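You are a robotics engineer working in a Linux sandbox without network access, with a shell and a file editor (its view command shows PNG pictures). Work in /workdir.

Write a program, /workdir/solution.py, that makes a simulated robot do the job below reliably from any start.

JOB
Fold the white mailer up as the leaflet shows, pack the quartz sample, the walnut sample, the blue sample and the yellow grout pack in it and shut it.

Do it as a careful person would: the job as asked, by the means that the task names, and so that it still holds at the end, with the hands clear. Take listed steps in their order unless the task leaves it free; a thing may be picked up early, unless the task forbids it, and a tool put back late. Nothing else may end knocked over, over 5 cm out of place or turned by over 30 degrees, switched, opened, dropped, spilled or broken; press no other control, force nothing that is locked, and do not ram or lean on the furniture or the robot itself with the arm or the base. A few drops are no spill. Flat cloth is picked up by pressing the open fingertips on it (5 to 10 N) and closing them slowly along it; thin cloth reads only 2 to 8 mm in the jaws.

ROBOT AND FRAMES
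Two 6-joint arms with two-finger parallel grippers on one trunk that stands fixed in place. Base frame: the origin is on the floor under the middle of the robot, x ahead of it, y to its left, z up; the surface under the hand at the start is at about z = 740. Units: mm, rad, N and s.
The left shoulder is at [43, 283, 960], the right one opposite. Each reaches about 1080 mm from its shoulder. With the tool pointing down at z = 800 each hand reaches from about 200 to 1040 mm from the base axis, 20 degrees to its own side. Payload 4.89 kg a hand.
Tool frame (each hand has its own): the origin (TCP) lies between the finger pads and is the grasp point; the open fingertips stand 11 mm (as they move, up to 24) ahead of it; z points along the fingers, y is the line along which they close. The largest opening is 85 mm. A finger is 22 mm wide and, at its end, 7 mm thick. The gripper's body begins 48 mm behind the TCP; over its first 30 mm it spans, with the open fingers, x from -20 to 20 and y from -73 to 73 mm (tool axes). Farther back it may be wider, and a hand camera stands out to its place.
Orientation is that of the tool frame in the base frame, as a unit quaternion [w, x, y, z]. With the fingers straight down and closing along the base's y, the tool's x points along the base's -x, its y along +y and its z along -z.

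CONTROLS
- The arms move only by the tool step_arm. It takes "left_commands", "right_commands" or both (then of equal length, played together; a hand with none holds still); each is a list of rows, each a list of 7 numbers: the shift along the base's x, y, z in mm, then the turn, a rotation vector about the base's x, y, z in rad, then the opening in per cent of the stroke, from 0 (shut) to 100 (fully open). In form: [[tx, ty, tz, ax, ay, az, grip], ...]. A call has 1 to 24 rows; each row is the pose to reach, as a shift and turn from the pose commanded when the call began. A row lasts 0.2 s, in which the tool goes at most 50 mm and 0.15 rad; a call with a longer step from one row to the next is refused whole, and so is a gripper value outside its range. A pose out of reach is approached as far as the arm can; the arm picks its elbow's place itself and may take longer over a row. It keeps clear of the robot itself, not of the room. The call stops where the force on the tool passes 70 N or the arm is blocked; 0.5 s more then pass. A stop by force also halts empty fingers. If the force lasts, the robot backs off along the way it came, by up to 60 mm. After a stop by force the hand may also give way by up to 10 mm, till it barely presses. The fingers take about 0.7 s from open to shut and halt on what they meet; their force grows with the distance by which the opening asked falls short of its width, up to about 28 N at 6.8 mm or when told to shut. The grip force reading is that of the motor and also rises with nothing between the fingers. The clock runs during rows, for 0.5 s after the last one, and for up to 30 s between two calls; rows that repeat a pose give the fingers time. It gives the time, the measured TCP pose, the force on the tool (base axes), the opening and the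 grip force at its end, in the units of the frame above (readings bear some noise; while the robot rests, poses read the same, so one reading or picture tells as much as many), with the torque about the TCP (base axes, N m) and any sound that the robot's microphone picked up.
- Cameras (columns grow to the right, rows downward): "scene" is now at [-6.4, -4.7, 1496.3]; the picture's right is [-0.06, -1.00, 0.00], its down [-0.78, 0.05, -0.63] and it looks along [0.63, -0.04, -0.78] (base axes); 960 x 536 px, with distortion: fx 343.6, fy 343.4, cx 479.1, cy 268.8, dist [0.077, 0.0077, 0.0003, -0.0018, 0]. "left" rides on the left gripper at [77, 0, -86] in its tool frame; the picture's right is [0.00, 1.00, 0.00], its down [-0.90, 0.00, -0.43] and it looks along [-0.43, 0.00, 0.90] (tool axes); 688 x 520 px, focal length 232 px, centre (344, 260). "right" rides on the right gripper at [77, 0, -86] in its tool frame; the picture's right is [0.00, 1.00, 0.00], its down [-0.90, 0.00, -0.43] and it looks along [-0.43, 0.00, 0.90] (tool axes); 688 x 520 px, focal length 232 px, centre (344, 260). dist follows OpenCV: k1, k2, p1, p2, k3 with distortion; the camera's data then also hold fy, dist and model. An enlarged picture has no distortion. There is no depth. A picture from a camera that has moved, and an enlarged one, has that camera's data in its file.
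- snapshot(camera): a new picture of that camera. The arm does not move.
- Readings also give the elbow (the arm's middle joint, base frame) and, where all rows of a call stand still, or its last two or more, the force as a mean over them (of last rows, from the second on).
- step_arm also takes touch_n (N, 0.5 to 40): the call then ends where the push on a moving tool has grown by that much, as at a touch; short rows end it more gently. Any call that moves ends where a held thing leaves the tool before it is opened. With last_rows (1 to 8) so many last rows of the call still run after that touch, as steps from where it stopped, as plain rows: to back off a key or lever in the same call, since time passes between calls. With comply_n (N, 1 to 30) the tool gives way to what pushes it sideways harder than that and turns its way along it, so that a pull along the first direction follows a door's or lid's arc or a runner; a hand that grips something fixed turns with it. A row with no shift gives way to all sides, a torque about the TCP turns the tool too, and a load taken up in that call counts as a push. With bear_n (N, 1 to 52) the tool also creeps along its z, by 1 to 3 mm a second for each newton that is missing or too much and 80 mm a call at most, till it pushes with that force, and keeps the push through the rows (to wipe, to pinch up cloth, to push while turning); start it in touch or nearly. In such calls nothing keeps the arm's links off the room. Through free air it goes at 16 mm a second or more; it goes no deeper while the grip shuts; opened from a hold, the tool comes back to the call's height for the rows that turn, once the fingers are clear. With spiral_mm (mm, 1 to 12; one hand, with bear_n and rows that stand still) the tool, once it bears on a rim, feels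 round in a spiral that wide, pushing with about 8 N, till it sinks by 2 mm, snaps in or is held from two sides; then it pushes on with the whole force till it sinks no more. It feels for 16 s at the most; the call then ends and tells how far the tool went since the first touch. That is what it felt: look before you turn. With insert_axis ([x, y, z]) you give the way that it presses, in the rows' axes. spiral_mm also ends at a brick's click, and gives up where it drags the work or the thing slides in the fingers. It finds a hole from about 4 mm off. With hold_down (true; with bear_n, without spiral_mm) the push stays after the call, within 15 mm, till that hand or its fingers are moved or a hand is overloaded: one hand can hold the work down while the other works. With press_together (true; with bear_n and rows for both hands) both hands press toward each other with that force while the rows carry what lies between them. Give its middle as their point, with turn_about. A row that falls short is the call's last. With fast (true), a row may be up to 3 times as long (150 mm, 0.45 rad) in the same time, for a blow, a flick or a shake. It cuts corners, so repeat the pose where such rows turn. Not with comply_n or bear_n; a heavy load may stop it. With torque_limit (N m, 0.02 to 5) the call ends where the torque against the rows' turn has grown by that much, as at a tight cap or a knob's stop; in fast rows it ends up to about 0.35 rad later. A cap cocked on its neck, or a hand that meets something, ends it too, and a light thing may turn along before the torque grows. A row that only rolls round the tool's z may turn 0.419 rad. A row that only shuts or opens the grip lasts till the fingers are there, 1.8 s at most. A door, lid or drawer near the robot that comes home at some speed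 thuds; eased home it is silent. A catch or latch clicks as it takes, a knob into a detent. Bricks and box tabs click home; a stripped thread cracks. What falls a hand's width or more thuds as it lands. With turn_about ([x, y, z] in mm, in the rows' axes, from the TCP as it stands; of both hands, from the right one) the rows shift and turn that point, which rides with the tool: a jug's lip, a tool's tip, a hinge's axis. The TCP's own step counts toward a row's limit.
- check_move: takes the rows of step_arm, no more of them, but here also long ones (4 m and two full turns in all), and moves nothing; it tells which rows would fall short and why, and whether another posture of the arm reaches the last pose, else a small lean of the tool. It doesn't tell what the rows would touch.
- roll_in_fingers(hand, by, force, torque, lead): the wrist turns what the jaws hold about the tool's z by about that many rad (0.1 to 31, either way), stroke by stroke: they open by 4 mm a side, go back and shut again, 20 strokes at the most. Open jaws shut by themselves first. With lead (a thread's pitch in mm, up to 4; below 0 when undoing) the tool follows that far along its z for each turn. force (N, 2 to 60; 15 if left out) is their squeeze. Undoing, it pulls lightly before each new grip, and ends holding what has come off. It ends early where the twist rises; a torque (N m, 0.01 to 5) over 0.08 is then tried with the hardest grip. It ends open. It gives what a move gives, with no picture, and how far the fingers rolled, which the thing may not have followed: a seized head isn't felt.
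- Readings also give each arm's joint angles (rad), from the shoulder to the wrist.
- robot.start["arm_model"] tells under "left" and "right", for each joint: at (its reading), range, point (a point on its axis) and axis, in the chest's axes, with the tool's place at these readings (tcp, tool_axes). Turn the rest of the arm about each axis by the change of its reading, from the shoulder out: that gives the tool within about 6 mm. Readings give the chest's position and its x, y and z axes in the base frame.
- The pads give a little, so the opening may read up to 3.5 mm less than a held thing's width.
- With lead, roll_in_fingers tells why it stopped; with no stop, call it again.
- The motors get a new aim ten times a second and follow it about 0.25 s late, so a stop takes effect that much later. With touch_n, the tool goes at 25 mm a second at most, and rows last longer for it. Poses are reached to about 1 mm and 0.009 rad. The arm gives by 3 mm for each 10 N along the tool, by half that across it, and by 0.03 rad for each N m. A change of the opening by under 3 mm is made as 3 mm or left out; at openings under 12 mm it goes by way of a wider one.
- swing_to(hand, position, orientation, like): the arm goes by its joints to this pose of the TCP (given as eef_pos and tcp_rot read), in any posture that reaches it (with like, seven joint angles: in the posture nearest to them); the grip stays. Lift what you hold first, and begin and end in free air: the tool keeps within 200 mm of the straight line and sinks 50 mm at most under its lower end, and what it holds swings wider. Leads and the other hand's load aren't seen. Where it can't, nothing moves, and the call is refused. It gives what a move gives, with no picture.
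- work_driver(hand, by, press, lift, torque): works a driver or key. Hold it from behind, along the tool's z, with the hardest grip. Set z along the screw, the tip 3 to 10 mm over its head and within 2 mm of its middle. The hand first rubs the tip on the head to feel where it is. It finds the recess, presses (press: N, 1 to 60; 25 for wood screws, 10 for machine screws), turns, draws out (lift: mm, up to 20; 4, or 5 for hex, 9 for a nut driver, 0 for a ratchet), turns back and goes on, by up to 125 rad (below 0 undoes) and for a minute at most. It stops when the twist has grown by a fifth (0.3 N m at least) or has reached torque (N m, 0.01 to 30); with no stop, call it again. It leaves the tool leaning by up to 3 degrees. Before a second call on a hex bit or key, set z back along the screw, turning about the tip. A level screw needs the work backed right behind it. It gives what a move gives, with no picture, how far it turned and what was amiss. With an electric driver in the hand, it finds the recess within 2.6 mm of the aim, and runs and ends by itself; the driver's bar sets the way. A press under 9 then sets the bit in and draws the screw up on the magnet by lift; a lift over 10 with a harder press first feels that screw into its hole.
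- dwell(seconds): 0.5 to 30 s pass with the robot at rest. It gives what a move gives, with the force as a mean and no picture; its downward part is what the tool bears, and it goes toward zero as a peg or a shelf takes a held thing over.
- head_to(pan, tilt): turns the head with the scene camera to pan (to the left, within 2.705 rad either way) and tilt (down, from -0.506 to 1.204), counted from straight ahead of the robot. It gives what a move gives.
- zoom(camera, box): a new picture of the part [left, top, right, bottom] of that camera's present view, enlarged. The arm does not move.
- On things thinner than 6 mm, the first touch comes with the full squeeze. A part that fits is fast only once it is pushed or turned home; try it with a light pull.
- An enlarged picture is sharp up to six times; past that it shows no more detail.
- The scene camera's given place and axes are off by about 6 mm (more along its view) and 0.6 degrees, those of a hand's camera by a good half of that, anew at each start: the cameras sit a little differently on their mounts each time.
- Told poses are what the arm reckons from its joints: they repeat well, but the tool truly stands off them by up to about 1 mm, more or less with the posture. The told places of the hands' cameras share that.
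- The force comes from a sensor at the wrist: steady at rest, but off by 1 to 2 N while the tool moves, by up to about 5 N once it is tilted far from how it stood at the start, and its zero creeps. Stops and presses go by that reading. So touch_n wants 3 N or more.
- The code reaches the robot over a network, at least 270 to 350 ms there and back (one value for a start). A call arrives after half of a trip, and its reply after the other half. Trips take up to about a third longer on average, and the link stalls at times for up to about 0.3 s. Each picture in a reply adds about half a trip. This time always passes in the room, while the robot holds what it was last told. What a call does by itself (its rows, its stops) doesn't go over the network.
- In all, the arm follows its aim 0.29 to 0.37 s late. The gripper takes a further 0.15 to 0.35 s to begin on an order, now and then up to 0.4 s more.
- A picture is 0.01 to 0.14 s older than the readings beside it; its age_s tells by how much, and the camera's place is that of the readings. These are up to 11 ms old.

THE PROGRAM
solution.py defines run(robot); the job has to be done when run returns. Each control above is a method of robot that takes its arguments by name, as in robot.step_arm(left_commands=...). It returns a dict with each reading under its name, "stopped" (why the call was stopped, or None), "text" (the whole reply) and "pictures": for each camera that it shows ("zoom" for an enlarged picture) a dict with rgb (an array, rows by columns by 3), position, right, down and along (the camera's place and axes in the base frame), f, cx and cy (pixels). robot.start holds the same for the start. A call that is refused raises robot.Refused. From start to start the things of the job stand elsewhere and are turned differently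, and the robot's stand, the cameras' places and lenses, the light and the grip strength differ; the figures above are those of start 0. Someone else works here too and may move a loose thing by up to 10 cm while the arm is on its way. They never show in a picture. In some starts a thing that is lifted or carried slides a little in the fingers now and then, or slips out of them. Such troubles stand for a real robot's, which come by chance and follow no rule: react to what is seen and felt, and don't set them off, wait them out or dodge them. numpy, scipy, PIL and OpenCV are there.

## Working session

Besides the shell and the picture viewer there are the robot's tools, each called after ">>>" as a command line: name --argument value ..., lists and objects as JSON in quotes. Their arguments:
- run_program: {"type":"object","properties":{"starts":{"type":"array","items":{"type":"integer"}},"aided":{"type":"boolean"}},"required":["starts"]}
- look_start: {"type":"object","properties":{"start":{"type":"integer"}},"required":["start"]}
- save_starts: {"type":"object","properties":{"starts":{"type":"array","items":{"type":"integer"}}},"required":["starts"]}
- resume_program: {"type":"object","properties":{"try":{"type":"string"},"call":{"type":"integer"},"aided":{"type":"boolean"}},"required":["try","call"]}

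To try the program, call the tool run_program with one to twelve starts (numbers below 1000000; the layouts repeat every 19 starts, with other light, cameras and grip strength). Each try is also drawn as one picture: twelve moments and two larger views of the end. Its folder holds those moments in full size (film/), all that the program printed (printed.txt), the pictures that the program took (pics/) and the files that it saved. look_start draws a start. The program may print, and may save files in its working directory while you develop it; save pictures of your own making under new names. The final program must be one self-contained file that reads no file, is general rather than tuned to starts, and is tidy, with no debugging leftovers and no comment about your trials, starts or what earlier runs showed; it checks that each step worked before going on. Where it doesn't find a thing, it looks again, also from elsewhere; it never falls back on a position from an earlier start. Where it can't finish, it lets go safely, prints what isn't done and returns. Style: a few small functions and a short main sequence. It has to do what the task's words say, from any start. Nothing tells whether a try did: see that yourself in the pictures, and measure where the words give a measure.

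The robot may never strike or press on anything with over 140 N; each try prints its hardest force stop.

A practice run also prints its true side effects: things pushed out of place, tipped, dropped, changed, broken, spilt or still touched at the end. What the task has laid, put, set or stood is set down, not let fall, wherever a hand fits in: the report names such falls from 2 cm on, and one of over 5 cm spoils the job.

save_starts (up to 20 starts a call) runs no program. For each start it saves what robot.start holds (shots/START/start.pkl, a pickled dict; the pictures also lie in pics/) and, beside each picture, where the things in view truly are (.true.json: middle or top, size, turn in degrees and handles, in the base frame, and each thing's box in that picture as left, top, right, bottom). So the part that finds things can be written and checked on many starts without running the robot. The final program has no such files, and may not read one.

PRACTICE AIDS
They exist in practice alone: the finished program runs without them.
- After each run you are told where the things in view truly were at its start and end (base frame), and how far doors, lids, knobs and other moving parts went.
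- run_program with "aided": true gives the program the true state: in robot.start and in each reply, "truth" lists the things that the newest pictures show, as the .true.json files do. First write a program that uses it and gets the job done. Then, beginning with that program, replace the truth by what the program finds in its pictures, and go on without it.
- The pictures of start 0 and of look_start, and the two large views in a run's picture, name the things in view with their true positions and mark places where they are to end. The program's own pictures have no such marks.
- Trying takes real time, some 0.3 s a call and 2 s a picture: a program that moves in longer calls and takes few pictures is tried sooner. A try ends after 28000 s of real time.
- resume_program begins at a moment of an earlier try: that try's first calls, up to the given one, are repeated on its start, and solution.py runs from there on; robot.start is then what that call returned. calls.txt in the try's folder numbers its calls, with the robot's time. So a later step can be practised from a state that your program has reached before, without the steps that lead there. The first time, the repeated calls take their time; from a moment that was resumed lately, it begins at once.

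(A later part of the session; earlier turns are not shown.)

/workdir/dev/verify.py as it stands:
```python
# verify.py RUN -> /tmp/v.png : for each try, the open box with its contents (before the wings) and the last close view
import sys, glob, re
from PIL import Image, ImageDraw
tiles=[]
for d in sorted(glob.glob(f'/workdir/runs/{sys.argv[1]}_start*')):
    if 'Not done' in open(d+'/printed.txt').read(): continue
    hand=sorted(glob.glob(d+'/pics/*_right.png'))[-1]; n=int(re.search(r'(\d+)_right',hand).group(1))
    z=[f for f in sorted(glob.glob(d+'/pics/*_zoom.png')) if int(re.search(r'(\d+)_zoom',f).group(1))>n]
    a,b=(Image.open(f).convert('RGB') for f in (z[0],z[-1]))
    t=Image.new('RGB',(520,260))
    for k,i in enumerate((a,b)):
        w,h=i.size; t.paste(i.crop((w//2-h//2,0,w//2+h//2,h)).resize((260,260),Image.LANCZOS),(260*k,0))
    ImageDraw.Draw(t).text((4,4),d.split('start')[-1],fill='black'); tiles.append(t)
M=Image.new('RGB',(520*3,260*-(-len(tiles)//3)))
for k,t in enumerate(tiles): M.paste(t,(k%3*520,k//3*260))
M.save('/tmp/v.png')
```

>>> run_program --starts '[313,314,315,316,317,318,319,320,321,322,326,327]' --aided false

```text
start 313: the program ran to its end; ended at 884 s after 291 calls; force stops 0; side effects: none; picture: runs/052_start313/film.png
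truly, at the start (base frame, mm): white mailer middle [563.0, -85.0, 741.0], turned -90.0 degrees; quartz sample middle [493.0, 273.0, 750.0], turned 173.0 degrees; white mailer inside top [567.0, -85.0, 743.0], turned -90.0 degrees; walnut sample middle [645.0, 254.0, 749.0], turned -9.0 degrees; blue sample middle [500.0, -523.0, 749.0], turned -114.0 degrees; yellow grout pack middle [641.0, -453.0, 749.0], turned 64.0 degrees; white mailer left back ear middle [664.0, 51.0, 741.0], turned to 0.0 degrees (shut 90.0, open 0.0); white mailer left wall top middle [562.0, 100.0, 741.0], turned to 0.0 degrees (shut 90.0, open 0.0); white mailer left outer wall middle [563.0, 60.0, 741.0], turned to -0.0 degrees (shut 90.0, open 0.0); white mailer left inner wall middle [562.0, 140.0, 741.0], turned to 0.0 degrees (shut 90.0, open 0.0); white mailer left lid wing middle [768.0, 41.0, 741.0], turned to 0.0 degrees (shut 90.0, open 0.0); white mailer back wall middle [666.0, -84.0, 741.0], turned to -0.0 degrees (shut 90.0, open 0.0); white mailer left front ear middle [461.0, 50.0, 741.0], turned to -0.0 degrees (shut 90.0, open 0.0); white mailer lid middle [768.0, -84.0, 741.0], turned to 0.0 degrees (shut 90.0, open 0.0); white mailer right inner wall middle [564.0, -309.0, 741.0], turned to 0.0 degrees (shut 90.0, open 0.0); white mailer right back ear middle [665.0, -219.0, 741.0], turned to 0.0 degrees (shut 90.0, open 0.0)
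truly, at the end (base frame, mm): white mailer middle [565.0, -1.0, 741.0], turned -90.0 degrees; walnut sample middle [570.0, 33.0, 772.0], turned 0.0 degrees
truly, parts that move: white mailer left back ear turns from 90 (shut) to 0 (open) degrees: 0 at the start, -30.6 to 147.4 on the way, 89.6 at the end; white mailer left wall top turns from 90 (shut) to 0 (open) degrees: 0 at the start, -0.3 to 98.9 on the way, 90.2 at the end; white mailer left outer wall turns from 90 (shut) to 0 (open) degrees: -0 at the start, -0 to 90.4 on the way, 89.6 at the end; white mailer left inner wall turns from 90 (shut) to 0 (open) degrees: 0 at the start, 0 to 108.8 on the way, 89.2 at the end; white mailer left lid wing turns from 90 (shut) to 0 (open) degrees: 0 at the start, 0 to 160.9 on the way, 93.7 at the end; white mailer back wall turns from 90 (shut) to 0 (open) degrees: -0 at the start, -1.2 to 149.1 on the way, 91 at the end; white mailer left front ear turns from 90 (shut) to 0 (open) degrees: -0 at the start, -43.9 to 145.6 on the way, 89.6 at the end; white mailer lid turns from 90 (shut) to 0 (open) degrees: 0 at the start, -1.7 to 91 on the way, 91 at the end

start 314: the program ran to its end; ended at 917 s after 300 calls; force stops 0; side effects: none; picture: runs/052_start314/film.png
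truly, at the start (base frame, mm): white mailer middle [675.0, -125.0, 741.0], turned -112.0 degrees; quartz sample middle [571.0, 233.0, 750.0], turned -47.0 degrees; white mailer inside top [679.0, -127.0, 743.0], turned -112.0 degrees; walnut sample middle [704.0, 205.0, 749.0], turned -120.0 degrees; blue sample middle [637.0, -506.0, 749.0], turned -31.0 degrees; yellow grout pack middle [747.0, -471.0, 749.0], turned -92.0 degrees; white mailer right inner wall middle [591.0, -333.0, 741.0], turned to 0.0 degrees (shut 90.0, open 0.0); white mailer right wall top middle [606.0, -297.0, 741.0], turned to 0.0 degrees (shut 90.0, open 0.0); white mailer left front ear middle [631.0, 38.0, 741.0], turned to -0.0 degrees (shut 90.0, open 0.0); white mailer right front ear middle [530.0, -213.0, 741.0], turned to -0.0 degrees (shut 90.0, open 0.0); white mailer right outer wall middle [621.0, -260.0, 741.0], turned to -0.0 degrees (shut 90.0, open 0.0); white mailer left wall top middle [744.0, 46.0, 741.0], turned to 0.0 degrees (shut 90.0, open 0.0); white mailer left inner wall middle [759.0, 83.0, 741.0], turned to 0.0 degrees (shut 90.0, open 0.0); white mailer left outer wall middle [729.0, 9.0, 741.0], turned to -0.0 degrees (shut 90.0, open 0.0); white mailer front wall middle [580.0, -87.0, 741.0], turned to 0.0 degrees (shut 90.0, open 0.0); white mailer right back ear middle [719.0, -289.0, 741.0], turned to 0.0 degrees (shut 90.0, open 0.0)
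truly, at the end (base frame, mm): white mailer middle [582.0, 2.0, 741.0], turned -92.0 degrees; walnut sample middle [590.0, 35.0, 772.0], turned 178.0 degrees
truly, parts that move: white mailer right inner wall turns from 90 (shut) to 0 (open) degrees: 0 at the start, 0 to 107.7 on the way, 89.7 at the end; white mailer right wall top turns from 90 (shut) to 0 (open) degrees: 0 at the start, -0.1 to 98.6 on the way, 89.8 at the end; white mailer left front ear turns from 90 (shut) to 0 (open) degrees: -0 at the start, -36.6 to 145.9 on the way, 89.6 at the end; white mailer right front ear turns from 90 (shut) to 0 (open) degrees: -0 at the start, -36.6 to 152.2 on the way, 89.6 at the end; white mailer right outer wall turns from 90 (shut) to 0 (open) degrees: -0 at the start, -0 to 90.3 on the way, 89.6 at the end; white mailer left wall top turns from 90 (shut) to 0 (open) degrees: 0 at the start, -0.3 to 98.7 on the way, 88.4 at the end; white mailer left inner wall turns from 90 (shut) to 0 (open) degrees: 0 at the start, 0 to 108.7 on the way, 91.1 at the end; white mailer left outer wall turns from 90 (shut) to 0 (open) degrees: -0 at the start, -0.2 to 90.3 on the way, 89.6 at the end

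start 315: the program ran to its end; ended at 915 s after 298 calls; force stops 0; side effects: none; picture: runs/052_start315/film.png
truly, at the start (base frame, mm): white mailer middle [588.0, -12.0, 741.0], turned -74.0 degrees; quartz sample middle [517.0, 412.0, 750.0], turned 94.0 degrees; white mailer inside top [592.0, -11.0, 743.0], turned -74.0 degrees; walnut sample middle [652.0, 298.0, 749.0], turned 8.0 degrees; blue sample middle [620.0, -416.0, 749.0], turned -23.0 degrees; yellow grout pack middle [665.0, -315.0, 749.0], turned -26.0 degrees; white mailer right inner wall middle [650.0, -227.0, 741.0], turned to 0.0 degrees (shut 90.0, open 0.0); white mailer right wall top middle [640.0, -189.0, 741.0], turned to 0.0 degrees (shut 90.0, open 0.0); white mailer right front ear middle [528.0, -170.0, 741.0], turned to -0.0 degrees (shut 90.0, open 0.0); white mailer left back ear middle [648.0, 146.0, 741.0], turned to 0.0 degrees (shut 90.0, open 0.0); white mailer right outer wall middle [628.0, -151.0, 741.0], turned to -0.0 degrees (shut 90.0, open 0.0); white mailer left lid wing middle [750.0, 165.0, 741.0], turned to 0.0 degrees (shut 90.0, open 0.0); white mailer left inner wall middle [525.0, 203.0, 741.0], turned to 0.0 degrees (shut 90.0, open 0.0); white mailer left wall top middle [536.0, 166.0, 741.0], turned to 0.0 degrees (shut 90.0, open 0.0); white mailer left outer wall middle [547.0, 127.0, 741.0], turned to -0.0 degrees (shut 90.0, open 0.0); white mailer right back ear middle [723.0, -113.0, 741.0], turned to 0.0 degrees (shut 90.0, open 0.0)
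truly, at the end (base frame, mm): white mailer middle [569.0, 1.0, 741.0], turned -91.0 degrees; walnut sample middle [575.0, 35.0, 772.0], turned -1.0 degrees
truly, parts that move: white mailer right inner wall turns from 90 (shut) to 0 (open) degrees: 0 at the start, 0 to 107.4 on the way, 86.7 at the end; white mailer right wall top turns from 90 (shut) to 0 (open) degrees: 0 at the start, -0.1 to 99.7 on the way, 92.8 at the end; white mailer right front ear turns from 90 (shut) to 0 (open) degrees: -0 at the start, -39.9 to 148.8 on the way, 89.6 at the end; white mailer left back ear turns from 90 (shut) to 0 (open) degrees: 0 at the start, -33.3 to 145.5 on the way, 89.6 at the end; white mailer right outer wall turns from 90 (shut) to 0 (open) degrees: -0 at the start, -0 to 90.3 on the way, 89.6 at the end; white mailer left lid wing turns from 90 (shut) to 0 (open) degrees: 0 at the start, 0 to 161.1 on the way, 94 at the end; white mailer left inner wall turns from 90 (shut) to 0 (open) degrees: 0 at the start, 0 to 108.5 on the way, 89.8 at the end; white mailer left wall top turns from 90 (shut) to 0 (open) degrees: 0 at the start, -0.3 to 99.3 on the way, 89.6 at the end

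start 316: the program ran to its end; ended at 928 s after 297 calls; force stops 0; side effects: none; picture: runs/052_start316/film.png
truly, at the start (base frame, mm): white mailer middle [689.0, 62.0, 741.0], turned -70.0 degrees; quartz sample middle [616.0, 412.0, 750.0], turned -137.0 degrees; white mailer inside top [693.0, 64.0, 743.0], turned -70.0 degrees; walnut sample middle [721.0, 419.0, 749.0], turned -98.0 degrees; blue sample middle [597.0, -299.0, 749.0], turned 153.0 degrees; yellow grout pack middle [726.0, -287.0, 749.0], turned 112.0 degrees; white mailer left inner wall middle [611.0, 272.0, 741.0], turned to 0.0 degrees (shut 90.0, open 0.0); white mailer left wall top middle [625.0, 236.0, 741.0], turned to 0.0 degrees (shut 90.0, open 0.0); white mailer left outer wall middle [639.0, 198.0, 741.0], turned to -0.0 degrees (shut 90.0, open 0.0); white mailer left front ear middle [547.0, 154.0, 741.0], turned to -0.0 degrees (shut 90.0, open 0.0); white mailer right front ear middle [641.0, -100.0, 741.0], turned to -0.0 degrees (shut 90.0, open 0.0); white mailer left back ear middle [738.0, 224.0, 741.0], turned to 0.0 degrees (shut 90.0, open 0.0); white mailer right inner wall middle [767.0, -148.0, 741.0], turned to 0.0 degrees (shut 90.0, open 0.0); white mailer right wall top middle [754.0, -111.0, 741.0], turned to 0.0 degrees (shut 90.0, open 0.0); white mailer right outer wall middle [740.0, -74.0, 741.0], turned to -0.0 degrees (shut 90.0, open 0.0); white mailer front wall middle [593.0, 27.0, 741.0], turned to 0.0 degrees (shut 90.0, open 0.0)
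truly, at the end (base frame, mm): white mailer middle [574.0, -4.0, 741.0], turned -90.0 degrees; walnut sample middle [582.0, 32.0, 772.0], turned 179.0 degrees
truly, parts that move: white mailer left inner wall turns from 90 (shut) to 0 (open) degrees: 0 at the start, 0 to 109 on the way, 88.9 at the end; white mailer left wall top turns from 90 (shut) to 0 (open) degrees: 0 at the start, -0.3 to 99.1 on the way, 90.5 at the end; white mailer left outer wall turns from 90 (shut) to 0 (open) degrees: -0 at the start, -0.1 to 90.3 on the way, 89.6 at the end; white mailer left front ear turns from 90 (shut) to 0 (open) degrees: -0 at the start, -38.2 to 144.5 on the way, 89.6 at the end; white mailer right front ear turns from 90 (shut) to 0 (open) degrees: -0 at the start, -38.2 to 152.5 on the way, 89.6 at the end; white mailer left back ear turns from 90 (shut) to 0 (open) degrees: 0 at the start, -27.9 to 147.2 on the way, 89.6 at the end; white mailer right inner wall turns from 90 (shut) to 0 (open) degrees: 0 at the start, 0 to 107.4 on the way, 91.6 at the end; white mailer right wall top turns from 90 (shut) to 0 (open) degrees: 0 at the start, -0.1 to 99.2 on the way, 87.8 at the end

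start 317: the program ran to its end; ended at 916 s after 292 calls; force stops 0; side effects: none; picture: runs/052_start317/film.png
truly, at the start (base frame, mm): white mailer middle [609.0, -73.0, 741.0], turned -84.0 degrees; quartz sample middle [556.0, 274.0, 750.0], turned -25.0 degrees; white mailer inside top [613.0, -73.0, 743.0], turned -84.0 degrees; walnut sample middle [690.0, 245.0, 749.0], turned -165.0 degrees; blue sample middle [583.0, -443.0, 749.0], turned 47.0 degrees; yellow grout pack middle [688.0, -421.0, 749.0], turned 108.0 degrees; white mailer left inner wall middle [584.0, 150.0, 741.0], turned to 0.0 degrees (shut 90.0, open 0.0); white mailer left wall top middle [588.0, 111.0, 741.0], turned to 0.0 degrees (shut 90.0, open 0.0); white mailer left outer wall middle [592.0, 71.0, 741.0], turned to -0.0 degrees (shut 90.0, open 0.0); white mailer left back ear middle [695.0, 72.0, 741.0], turned to 0.0 degrees (shut 90.0, open 0.0); white mailer left front ear middle [492.0, 50.0, 741.0], turned to -0.0 degrees (shut 90.0, open 0.0); white mailer left lid wing middle [799.0, 74.0, 741.0], turned to 0.0 degrees (shut 90.0, open 0.0); white mailer right inner wall middle [634.0, -296.0, 741.0], turned to 0.0 degrees (shut 90.0, open 0.0); white mailer right wall top middle [629.0, -257.0, 741.0], turned to 0.0 degrees (shut 90.0, open 0.0); white mailer back wall middle [711.0, -62.0, 741.0], turned to -0.0 degrees (shut 90.0, open 0.0); white mailer front wall middle [506.0, -85.0, 741.0], turned to 0.0 degrees (shut 90.0, open 0.0)
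truly, at the end (base frame, mm): white mailer middle [570.0, -1.0, 741.0], turned -90.0 degrees; walnut sample middle [576.0, 33.0, 772.0], turned -180.0 degrees
truly, parts that move: white mailer left inner wall turns from 90 (shut) to 0 (open) degrees: 0 at the start, 0 to 109.4 on the way, 89.6 at the end; white mailer left wall top turns from 90 (shut) to 0 (open) degrees: 0 at the start, -0.3 to 99.2 on the way, 89.9 at the end; white mailer left outer wall turns from 90 (shut) to 0 (open) degrees: -0 at the start, -0.1 to 90.4 on the way, 89.6 at the end; white mailer left back ear turns from 90 (shut) to 0 (open) degrees: 0 at the start, -29.5 to 148.1 on the way, 89.6 at the end; white mailer left front ear turns from 90 (shut) to 0 (open) degrees: -0 at the start, -42.3 to 146 on the way, 89.6 at the end; white mailer left lid wing turns from 90 (shut) to 0 (open) degrees: 0 at the start, 0 to 159.8 on the way, 93.9 at the end; white mailer right inner wall turns from 90 (shut) to 0 (open) degrees: 0 at the start, 0 to 108 on the way, 86.3 at the end; white mailer right wall top turns from 90 (shut) to 0 (open) degrees: 0 at the start, -0.1 to 98.9 on the way, 93.1 at the end

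start 318: the program ran to its end; ended at 925 s after 313 calls; force stops 0; side effects: none; picture: runs/052_start318/film.png
truly, at the start (base frame, mm): white mailer middle [703.0, 12.0, 741.0], turned -103.0 degrees; quartz sample middle [618.0, 391.0, 750.0], turned 19.0 degrees; white mailer inside top [707.0, 11.0, 743.0], turned -103.0 degrees; walnut sample middle [780.0, 336.0, 749.0], turned 36.0 degrees; blue sample middle [620.0, -335.0, 749.0], turned -5.0 degrees; yellow grout pack middle [756.0, -356.0, 749.0], turned -53.0 degrees; white mailer right inner wall middle [653.0, -207.0, 741.0], turned to 0.0 degrees (shut 90.0, open 0.0); white mailer right wall top middle [662.0, -169.0, 741.0], turned to 0.0 degrees (shut 90.0, open 0.0); white mailer left inner wall middle [753.0, 230.0, 741.0], turned to 0.0 degrees (shut 90.0, open 0.0); white mailer right outer wall middle [671.0, -130.0, 741.0], turned to -0.0 degrees (shut 90.0, open 0.0); white mailer right front ear middle [574.0, -97.0, 741.0], turned to -0.0 degrees (shut 90.0, open 0.0); white mailer left wall top middle [744.0, 192.0, 741.0], turned to 0.0 degrees (shut 90.0, open 0.0); white mailer left front ear middle [634.0, 166.0, 741.0], turned to -0.0 degrees (shut 90.0, open 0.0); white mailer left outer wall middle [735.0, 153.0, 741.0], turned to -0.0 degrees (shut 90.0, open 0.0); white mailer right back ear middle [772.0, -143.0, 741.0], turned to 0.0 degrees (shut 90.0, open 0.0); white mailer left back ear middle [832.0, 121.0, 741.0], turned to 0.0 degrees (shut 90.0, open 0.0)
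truly, at the end (base frame, mm): white mailer middle [634.0, 1.0, 741.0], turned -88.0 degrees; walnut sample middle [641.0, 33.0, 772.0], turned 2.0 degrees
truly, parts that move: white mailer right inner wall turns from 90 (shut) to 0 (open) degrees: 0 at the start, 0 to 108.4 on the way, 86.2 at the end; white mailer right wall top turns from 90 (shut) to 0 (open) degrees: 0 at the start, -0.1 to 99.7 on the way, 93.3 at the end; white mailer left inner wall turns from 90 (shut) to 0 (open) degrees: 0 at the start, 0 to 108.3 on the way, 91 at the end; white mailer right outer wall turns from 90 (shut) to 0 (open) degrees: -0 at the start, -0 to 90.3 on the way, 89.6 at the end; white mailer right front ear turns from 90 (shut) to 0 (open) degrees: -0 at the start, -36.6 to 152.6 on the way, 89.6 at the end; white mailer left wall top turns from 90 (shut) to 0 (open) degrees: 0 at the start, -0.3 to 99 on the way, 88.4 at the end; white mailer left front ear turns from 90 (shut) to 0 (open) degrees: -0 at the start, -36.6 to 144.3 on the way, 89.6 at the end; white mailer left outer wall turns from 90 (shut) to 0 (open) degrees: -0 at the start, -0 to 90.3 on the way, 89.6 at the end

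start 319: the program ran to its end; ended at 960 s after 309 calls; force stops 0; side effects: none; picture: runs/052_start319/film.png
truly, at the start (base frame, mm): white mailer middle [720.0, 68.0, 741.0], turned -52.0 degrees; quartz sample middle [599.0, 407.0, 750.0], turned 34.0 degrees; white mailer inside top [723.0, 71.0, 743.0], turned -52.0 degrees; walnut sample middle [744.0, 410.0, 749.0], turned -112.0 degrees; blue sample middle [579.0, -279.0, 749.0], turned 155.0 degrees; yellow grout pack middle [729.0, -280.0, 749.0], turned -167.0 degrees; white mailer right front ear middle [723.0, -101.0, 741.0], turned to -0.0 degrees (shut 90.0, open 0.0); white mailer front wall middle [639.0, 5.0, 741.0], turned to 0.0 degrees (shut 90.0, open 0.0); white mailer left inner wall middle [582.0, 245.0, 741.0], turned to 0.0 degrees (shut 90.0, open 0.0); white mailer left wall top middle [606.0, 214.0, 741.0], turned to 0.0 degrees (shut 90.0, open 0.0); white mailer right outer wall middle [809.0, -46.0, 741.0], turned to -0.0 degrees (shut 90.0, open 0.0); white mailer right wall top middle [834.0, -77.0, 741.0], turned to 0.0 degrees (shut 90.0, open 0.0); white mailer left outer wall middle [630.0, 182.0, 741.0], turned to -0.0 degrees (shut 90.0, open 0.0); white mailer right inner wall middle [858.0, -108.0, 741.0], turned to 0.0 degrees (shut 90.0, open 0.0); white mailer left front ear middle [556.0, 112.0, 741.0], turned to -0.0 degrees (shut 90.0, open 0.0); white mailer left back ear middle [717.0, 237.0, 741.0], turned to 0.0 degrees (shut 90.0, open 0.0)
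truly, at the end (base frame, mm): white mailer middle [577.0, 1.0, 741.0], turned -90.0 degrees; walnut sample middle [583.0, 36.0, 772.0], turned -180.0 degrees
truly, parts that move: white mailer right front ear turns from 90 (shut) to 0 (open) degrees: -0 at the start, -39.6 to 149.3 on the way, 89.6 at the end; white mailer front wall turns from 90 (shut) to 0 (open) degrees: 0 at the start, 0 to 150 on the way, 89.3 at the end; white mailer left inner wall turns from 90 (shut) to 0 (open) degrees: 0 at the start, 0 to 108.7 on the way, 91.8 at the end; white mailer left wall top turns from 90 (shut) to 0 (open) degrees: 0 at the start, -0.3 to 98.7 on the way, 87.6 at the end; white mailer right outer wall turns from 90 (shut) to 0 (open) degrees: -0 at the start, -0 to 90.3 on the way, 89.6 at the end; white mailer right wall top turns from 90 (shut) to 0 (open) degrees: 0 at the start, 0 to 99.7 on the way, 93.2 at the end; white mailer left outer wall turns from 90 (shut) to 0 (open) degrees: -0 at the start, -0 to 90.4 on the way, 89.6 at the end; white mailer right inner wall turns from 90 (shut) to 0 (open) degrees: 0 at the start, 0 to 109 on the way, 86.3 at the end

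start 320: the program ran to its end; ended at 891 s after 292 calls; force stops 0; side effects: none; picture: runs/052_start320/film.png
truly, at the start (base frame, mm): white mailer middle [682.0, -36.0, 741.0], turned -63.0 degrees; quartz sample middle [620.0, 285.0, 750.0], turned -75.0 degrees; white mailer inside top [686.0, -34.0, 743.0], turned -63.0 degrees; walnut sample middle [758.0, 323.0, 749.0], turned -14.0 degrees; blue sample middle [643.0, -434.0, 749.0], turned 170.0 degrees; yellow grout pack middle [775.0, -421.0, 749.0], turned -77.0 degrees; white mailer left inner wall middle [580.0, 163.0, 741.0], turned to 0.0 degrees (shut 90.0, open 0.0); white mailer left wall top middle [598.0, 128.0, 741.0], turned to 0.0 degrees (shut 90.0, open 0.0); white mailer left back ear middle [711.0, 130.0, 741.0], turned to 0.0 degrees (shut 90.0, open 0.0); white mailer left outer wall middle [616.0, 93.0, 741.0], turned to -0.0 degrees (shut 90.0, open 0.0); white mailer left lid wing middle [808.0, 168.0, 741.0], turned to 0.0 degrees (shut 90.0, open 0.0); white mailer left front ear middle [530.0, 38.0, 741.0], turned to -0.0 degrees (shut 90.0, open 0.0); white mailer right front ear middle [653.0, -203.0, 741.0], turned to -0.0 degrees (shut 90.0, open 0.0); white mailer back wall middle [774.0, 11.0, 741.0], turned to -0.0 degrees (shut 90.0, open 0.0); white mailer lid middle [864.0, 57.0, 741.0], turned to 0.0 degrees (shut 90.0, open 0.0); white mailer front wall middle [591.0, -83.0, 741.0], turned to 0.0 degrees (shut 90.0, open 0.0)
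truly, at the end (base frame, mm): white mailer middle [629.0, 0.0, 741.0], turned -90.0 degrees; walnut sample middle [633.0, 34.0, 772.0], turned 0.0 degrees
truly, parts that move: white mailer left inner wall turns from 90 (shut) to 0 (open) degrees: 0 at the start, 0 to 108.9 on the way, 89.1 at the end; white mailer left wall top turns from 90 (shut) to 0 (open) degrees: 0 at the start, -0.3 to 98.5 on the way, 90.3 at the end; white mailer left back ear turns from 90 (shut) to 0 (open) degrees: 0 at the start, -27.9 to 146.8 on the way, 89.6 at the end; white mailer left outer wall turns from 90 (shut) to 0 (open) degrees: -0 at the start, -0 to 90.4 on the way, 89.6 at the end; white mailer left lid wing turns from 90 (shut) to 0 (open) degrees: 0 at the start, 0 to 159.5 on the way, 93.1 at the end; white mailer left front ear turns from 90 (shut) to 0 (open) degrees: -0 at the start, -33.6 to 144.7 on the way, 89.6 at the end; white mailer right front ear turns from 90 (shut) to 0 (open) degrees: -0 at the start, -33.6 to 147.6 on the way, 89.6 at the end; white mailer back wall turns from 90 (shut) to 0 (open) degrees: -0 at the start, -1.1 to 148.3 on the way, 91 at the end

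start 321: the program ran to its end; ended at 959 s after 315 calls; force stops 0; side effects: none; picture: runs/052_start321/film.png
truly, at the start (base frame, mm): white mailer middle [626.0, 18.0, 741.0], turned -83.0 degrees; quartz sample middle [599.0, 387.0, 750.0], turned -120.0 degrees; white mailer inside top [630.0, 19.0, 743.0], turned -83.0 degrees; walnut sample middle [695.0, 355.0, 749.0], turned -95.0 degrees; blue sample middle [540.0, -315.0, 749.0], turned -111.0 degrees; yellow grout pack middle [663.0, -333.0, 749.0], turned -136.0 degrees; white mailer left inner wall middle [601.0, 241.0, 741.0], turned to 0.0 degrees (shut 90.0, open 0.0); white mailer right inner wall middle [652.0, -205.0, 741.0], turned to 0.0 degrees (shut 90.0, open 0.0); white mailer left wall top middle [605.0, 202.0, 741.0], turned to 0.0 degrees (shut 90.0, open 0.0); white mailer right wall top middle [647.0, -166.0, 741.0], turned to 0.0 degrees (shut 90.0, open 0.0); white mailer left outer wall middle [610.0, 162.0, 741.0], turned to -0.0 degrees (shut 90.0, open 0.0); white mailer right front ear middle [540.0, -128.0, 741.0], turned to -0.0 degrees (shut 90.0, open 0.0); white mailer right outer wall middle [643.0, -126.0, 741.0], turned to -0.0 degrees (shut 90.0, open 0.0); white mailer left back ear middle [712.0, 164.0, 741.0], turned to 0.0 degrees (shut 90.0, open 0.0); white mailer left front ear middle [510.0, 141.0, 741.0], turned to -0.0 degrees (shut 90.0, open 0.0); white mailer right back ear middle [742.0, -104.0, 741.0], turned to 0.0 degrees (shut 90.0, open 0.0)
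truly, at the end (base frame, mm): white mailer middle [564.0, 0.0, 741.0], turned -90.0 degrees; walnut sample middle [570.0, 37.0, 772.0], turned -180.0 degrees
truly, parts that move: white mailer left inner wall turns from 90 (shut) to 0 (open) degrees: 0 at the start, 0 to 108 on the way, 88.1 at the end; white mailer right inner wall turns from 90 (shut) to 0 (open) degrees: 0 at the start, 0 to 108 on the way, 90.5 at the end; white mailer left wall top turns from 90 (shut) to 0 (open) degrees: 0 at the start, -0.3 to 99 on the way, 91.4 at the end; white mailer right wall top turns from 90 (shut) to 0 (open) degrees: 0 at the start, -0.1 to 99.8 on the way, 88.9 at the end; white mailer left outer wall turns from 90 (shut) to 0 (open) degrees: -0 at the start, -0.1 to 90.3 on the way, 89.6 at the end; white mailer right front ear turns from 90 (shut) to 0 (open) degrees: -0 at the start, -39.2 to 152.2 on the way, 89.6 at the end; white mailer right outer wall turns from 90 (shut) to 0 (open) degrees: -0 at the start, -0 to 90.3 on the way, 89.6 at the end; white mailer left back ear turns from 90 (shut) to 0 (open) degrees: 0 at the start, -28.6 to 145.5 on the way, 89.6 at the end

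start 322: the program ran to its end; ended at 986 s after 331 calls; force stops 0; side effects: none; picture: runs/052_start322/film.png
truly, at the start (base frame, mm): white mailer middle [591.0, 89.0, 741.0], turned -84.0 degrees; quartz sample middle [485.0, 438.0, 750.0], turned -131.0 degrees; white mailer inside top [595.0, 90.0, 743.0], turned -84.0 degrees; walnut sample middle [628.0, 419.0, 749.0], turned -26.0 degrees; blue sample middle [503.0, -355.0, 749.0], turned -10.0 degrees; yellow grout pack middle [637.0, -313.0, 749.0], turned -66.0 degrees; white mailer right inner wall middle [615.0, -133.0, 741.0], turned to 0.0 degrees (shut 90.0, open 0.0); white mailer right wall top middle [611.0, -94.0, 741.0], turned to 0.0 degrees (shut 90.0, open 0.0); white mailer left inner wall middle [567.0, 312.0, 741.0], turned to 0.0 degrees (shut 90.0, open 0.0); white mailer left wall top middle [571.0, 273.0, 741.0], turned to 0.0 degrees (shut 90.0, open 0.0); white mailer right outer wall middle [606.0, -55.0, 741.0], turned to -0.0 degrees (shut 90.0, open 0.0); white mailer left outer wall middle [575.0, 234.0, 741.0], turned to -0.0 degrees (shut 90.0, open 0.0); white mailer right front ear middle [504.0, -56.0, 741.0], turned to -0.0 degrees (shut 90.0, open 0.0); white mailer left back ear middle [678.0, 235.0, 741.0], turned to 0.0 degrees (shut 90.0, open 0.0); white mailer right back ear middle [707.0, -34.0, 741.0], turned to 0.0 degrees (shut 90.0, open 0.0); white mailer left front ear middle [475.0, 213.0, 741.0], turned to -0.0 degrees (shut 90.0, open 0.0)
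truly, at the end (base frame, mm): white mailer middle [569.0, -1.0, 741.0], turned -88.0 degrees; walnut sample middle [573.0, 33.0, 772.0], turned 2.0 degrees
truly, parts that move: white mailer right inner wall turns from 90 (shut) to 0 (open) degrees: 0 at the start, 0 to 107.4 on the way, 93.2 at the end; white mailer right wall top turns from 90 (shut) to 0 (open) degrees: 0 at the start, -0.1 to 99 on the way, 86.2 at the end; white mailer left inner wall turns from 90 (shut) to 0 (open) degrees: 0 at the start, 0 to 109.2 on the way, 88 at the end; white mailer left wall top turns from 90 (shut) to 0 (open) degrees: 0 at the start, -0.3 to 99.1 on the way, 91.4 at the end; white mailer right outer wall turns from 90 (shut) to 0 (open) degrees: -0 at the start, -0 to 90.1 on the way, 89.6 at the end; white mailer left outer wall turns from 90 (shut) to 0 (open) degrees: -0 at the start, -0.1 to 90.3 on the way, 89.6 at the end; white mailer right front ear turns from 90 (shut) to 0 (open) degrees: -0 at the start, -43.9 to 150.6 on the way, 89.6 at the end; white mailer left back ear turns from 90 (shut) to 0 (open) degrees: 0 at the start, -29.5 to 147.3 on the way, 89.6 at the end

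start 326: the program ran to its end; ended at 932 s after 312 calls; force stops 0; side effects: none; picture: runs/052_start326/film.png
truly, at the start (base frame, mm): white mailer middle [664.0, 4.0, 741.0], turned -74.0 degrees; quartz sample middle [523.0, 400.0, 750.0], turned -174.0 degrees; white mailer inside top [668.0, 5.0, 743.0], turned -74.0 degrees; walnut sample middle [666.0, 375.0, 749.0], turned 152.0 degrees; blue sample middle [552.0, -368.0, 749.0], turned 89.0 degrees; yellow grout pack middle [662.0, -278.0, 749.0], turned -52.0 degrees; white mailer left inner wall middle [601.0, 219.0, 741.0], turned to 0.0 degrees (shut 90.0, open 0.0); white mailer left wall top middle [612.0, 181.0, 741.0], turned to 0.0 degrees (shut 90.0, open 0.0); white mailer left outer wall middle [624.0, 143.0, 741.0], turned to -0.0 degrees (shut 90.0, open 0.0); white mailer left back ear middle [724.0, 162.0, 741.0], turned to 0.0 degrees (shut 90.0, open 0.0); white mailer right inner wall middle [727.0, -211.0, 741.0], turned to 0.0 degrees (shut 90.0, open 0.0); white mailer right front ear middle [604.0, -154.0, 741.0], turned to -0.0 degrees (shut 90.0, open 0.0); white mailer right wall top middle [716.0, -174.0, 741.0], turned to 0.0 degrees (shut 90.0, open 0.0); white mailer left front ear middle [529.0, 105.0, 741.0], turned to -0.0 degrees (shut 90.0, open 0.0); white mailer right outer wall middle [705.0, -135.0, 741.0], turned to -0.0 degrees (shut 90.0, open 0.0); white mailer left lid wing middle [826.0, 181.0, 741.0], turned to 0.0 degrees (shut 90.0, open 0.0)
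truly, at the end (base frame, mm): white mailer middle [574.0, 1.0, 741.0], turned -89.0 degrees; walnut sample middle [581.0, 33.0, 772.0], turned -179.0 degrees
truly, parts that move: white mailer left inner wall turns from 90 (shut) to 0 (open) degrees: 0 at the start, 0 to 109.1 on the way, 92.1 at the end; white mailer left wall top turns from 90 (shut) to 0 (open) degrees: 0 at the start, -0.3 to 98.7 on the way, 87.3 at the end; white mailer left outer wall turns from 90 (shut) to 0 (open) degrees: -0 at the start, -0 to 90.4 on the way, 89.6 at the end; white mailer left back ear turns from 90 (shut) to 0 (open) degrees: 0 at the start, -29.2 to 146.3 on the way, 89.6 at the end; white mailer right inner wall turns from 90 (shut) to 0 (open) degrees: 0 at the start, 0 to 108 on the way, 85.3 at the end; white mailer right front ear turns from 90 (shut) to 0 (open) degrees: -0 at the start, -45.3 to 151.2 on the way, 89.6 at the end; white mailer right wall top turns from 90 (shut) to 0 (open) degrees: 0 at the start, -0.1 to 99.4 on the way, 94.1 at the end; white mailer left front ear turns from 90 (shut) to 0 (open) degrees: -0 at the start, -45.3 to 146.1 on the way, 89.6 at the end

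start 327: the program ran to its end; ended at 926 s after 300 calls; force stops 0; side effects: none; picture: runs/052_start327/film.png
truly, at the start (base frame, mm): white mailer middle [627.0, 111.0, 741.0], turned -127.0 degrees; quartz sample middle [522.0, 516.0, 750.0], turned 145.0 degrees; white mailer inside top [630.0, 109.0, 743.0], turned -127.0 degrees; walnut sample middle [676.0, 426.0, 749.0], turned -48.0 degrees; blue sample middle [531.0, -290.0, 749.0], turned 33.0 degrees; yellow grout pack middle [678.0, -247.0, 749.0], turned -138.0 degrees; white mailer right inner wall middle [494.0, -69.0, 741.0], turned to 0.0 degrees (shut 90.0, open 0.0); white mailer right wall top middle [517.0, -37.0, 741.0], turned to 0.0 degrees (shut 90.0, open 0.0); white mailer right back ear middle [628.0, -58.0, 741.0], turned to 0.0 degrees (shut 90.0, open 0.0); white mailer right outer wall middle [541.0, -5.0, 741.0], turned to -0.0 degrees (shut 90.0, open 0.0); white mailer right lid wing middle [718.0, -111.0, 741.0], turned to 0.0 degrees (shut 90.0, open 0.0); white mailer right front ear middle [465.0, 63.0, 741.0], turned to -0.0 degrees (shut 90.0, open 0.0); white mailer back wall middle [710.0, 50.0, 741.0], turned to -0.0 degrees (shut 90.0, open 0.0); white mailer left front ear middle [626.0, 280.0, 741.0], turned to -0.0 degrees (shut 90.0, open 0.0); white mailer lid middle [791.0, -11.0, 741.0], turned to 0.0 degrees (shut 90.0, open 0.0); white mailer front wall middle [544.0, 172.0, 741.0], turned to 0.0 degrees (shut 90.0, open 0.0)
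truly, at the end (base frame, mm): white mailer middle [568.0, 1.0, 741.0], turned -90.0 degrees; walnut sample middle [572.0, 37.0, 772.0], turned 1.0 degrees
truly, parts that move: white mailer right inner wall turns from 90 (shut) to 0 (open) degrees: 0 at the start, 0 to 107.4 on the way, 89.8 at the end; white mailer right wall top turns from 90 (shut) to 0 (open) degrees: 0 at the start, -0.1 to 99.6 on the way, 89.6 at the end; white mailer right back ear turns from 90 (shut) to 0 (open) degrees: 0 at the start, -28.5 to 145.5 on the way, 89.6 at the end; white mailer right outer wall turns from 90 (shut) to 0 (open) degrees: -0 at the start, -0 to 90.3 on the way, 89.6 at the end; white mailer right lid wing turns from 90 (shut) to 0 (open) degrees: 0 at the start, 0 to 158.3 on the way, 92.3 at the end; white mailer right front ear turns from 90 (shut) to 0 (open) degrees: -0 at the start, -38 to 148.9 on the way, 89.6 at the end; white mailer back wall turns from 90 (shut) to 0 (open) degrees: -0 at the start, -1.1 to 148.5 on the way, 91 at the end; white mailer left front ear turns from 90 (shut) to 0 (open) degrees: -0 at the start, -38 to 145.1 on the way, 89.6 at the end
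```

```bash
cd /workdir; cmp solution.py dev/solution_052.py && echo same; wc -l solution.py; python3 dev/verify.py 052; ls runs | tail -20
```

```text
same
1218 solution.py
045_start216
045_start217
046_start212
047_start212
048_start212
049_start212
050_start212
051_start212
052_start313
052_start314
052_start315
052_start316
052_start317
052_start318
052_start319
052_start320
052_start321
052_start322
052_start326
052_start327
```

View /tmp/v.png

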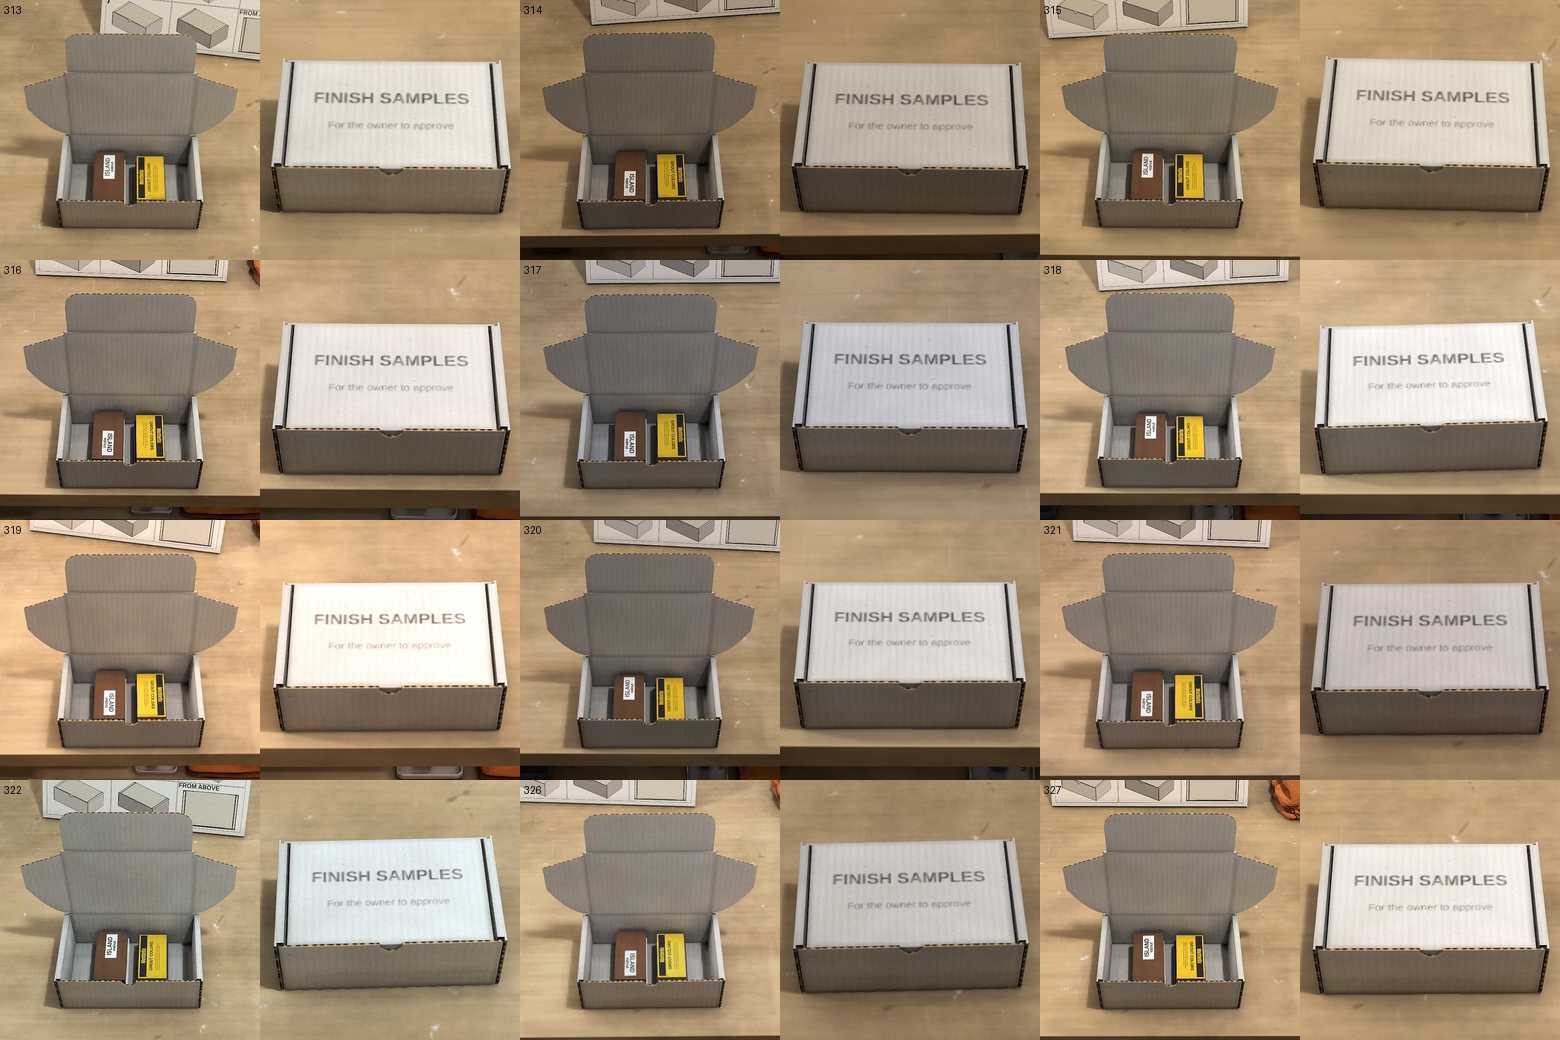

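```bash
cd /workdir; cat dev/verify.py; for d in runs/052_*; do echo $d $(ls $d/pics | grep -c png) $(wc -l < $d/calls.txt) "$(tail -1 $d/calls.txt | cut -c1-80)"; cat $d/printed.txt; done; ls runs/052_start313
```

```text
# verify.py RUN -> /tmp/v.png : for each try, the open box with its contents (before the wings) and the last close view
import sys, glob, re
from PIL import Image, ImageDraw
tiles=[]
for d in sorted(glob.glob(f'/workdir/runs/{sys.argv[1]}_start*')):
    if 'Not done' in open(d+'/printed.txt').read(): continue
    hand=sorted(glob.glob(d+'/pics/*_right.png'))[-1]; n=int(re.search(r'(\d+)_right',hand).group(1))
    z=[f for f in sorted(glob.glob(d+'/pics/*_zoom.png')) if int(re.search(r'(\d+)_zoom',f).group(1))>n]
    a,b=(Image.open(f).convert('RGB') for f in (z[0],z[-1]))
    t=Image.new('RGB',(520,260))
    for k,i in enumerate((a,b)):
        w,h=i.size; t.paste(i.crop((w//2-h//2,0,w//2+h//2,h)).resize((260,260),Image.LANCZOS),(260*k,0))
    ImageDraw.Draw(t).text((4,4),d.split('start')[-1],fill='black'); tiles.append(t)
M=Image.new('RGB',(520*3,260*-(-len(tiles)//3)))
for k,t in enumerate(tiles): M.paste(t,(k%3*520,k//3*260))
M.save('/tmp/v.png')
runs/052_start313 47 291 291 884.0 s zoom
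runs/052_start314 48 300 300 916.5 s zoom
runs/052_start315 48 298 298 915.2 s zoom
runs/052_start316 47 297 297 927.4 s zoom
runs/052_start317 47 292 292 915.6 s zoom
runs/052_start318 52 313 313 924.9 s zoom
runs/052_start319 49 309 309 959.2 s zoom
runs/052_start320 47 292 292 890.3 s zoom
runs/052_start321 51 315 315 958.5 s zoom
runs/052_start322 54 331 331 986.1 s zoom
runs/052_start326 50 312 312 931.4 s zoom
runs/052_start327 49 300 300 926.1 s zoom
calls.txt
film
film.png
pics
printed.txt
solution.py
```

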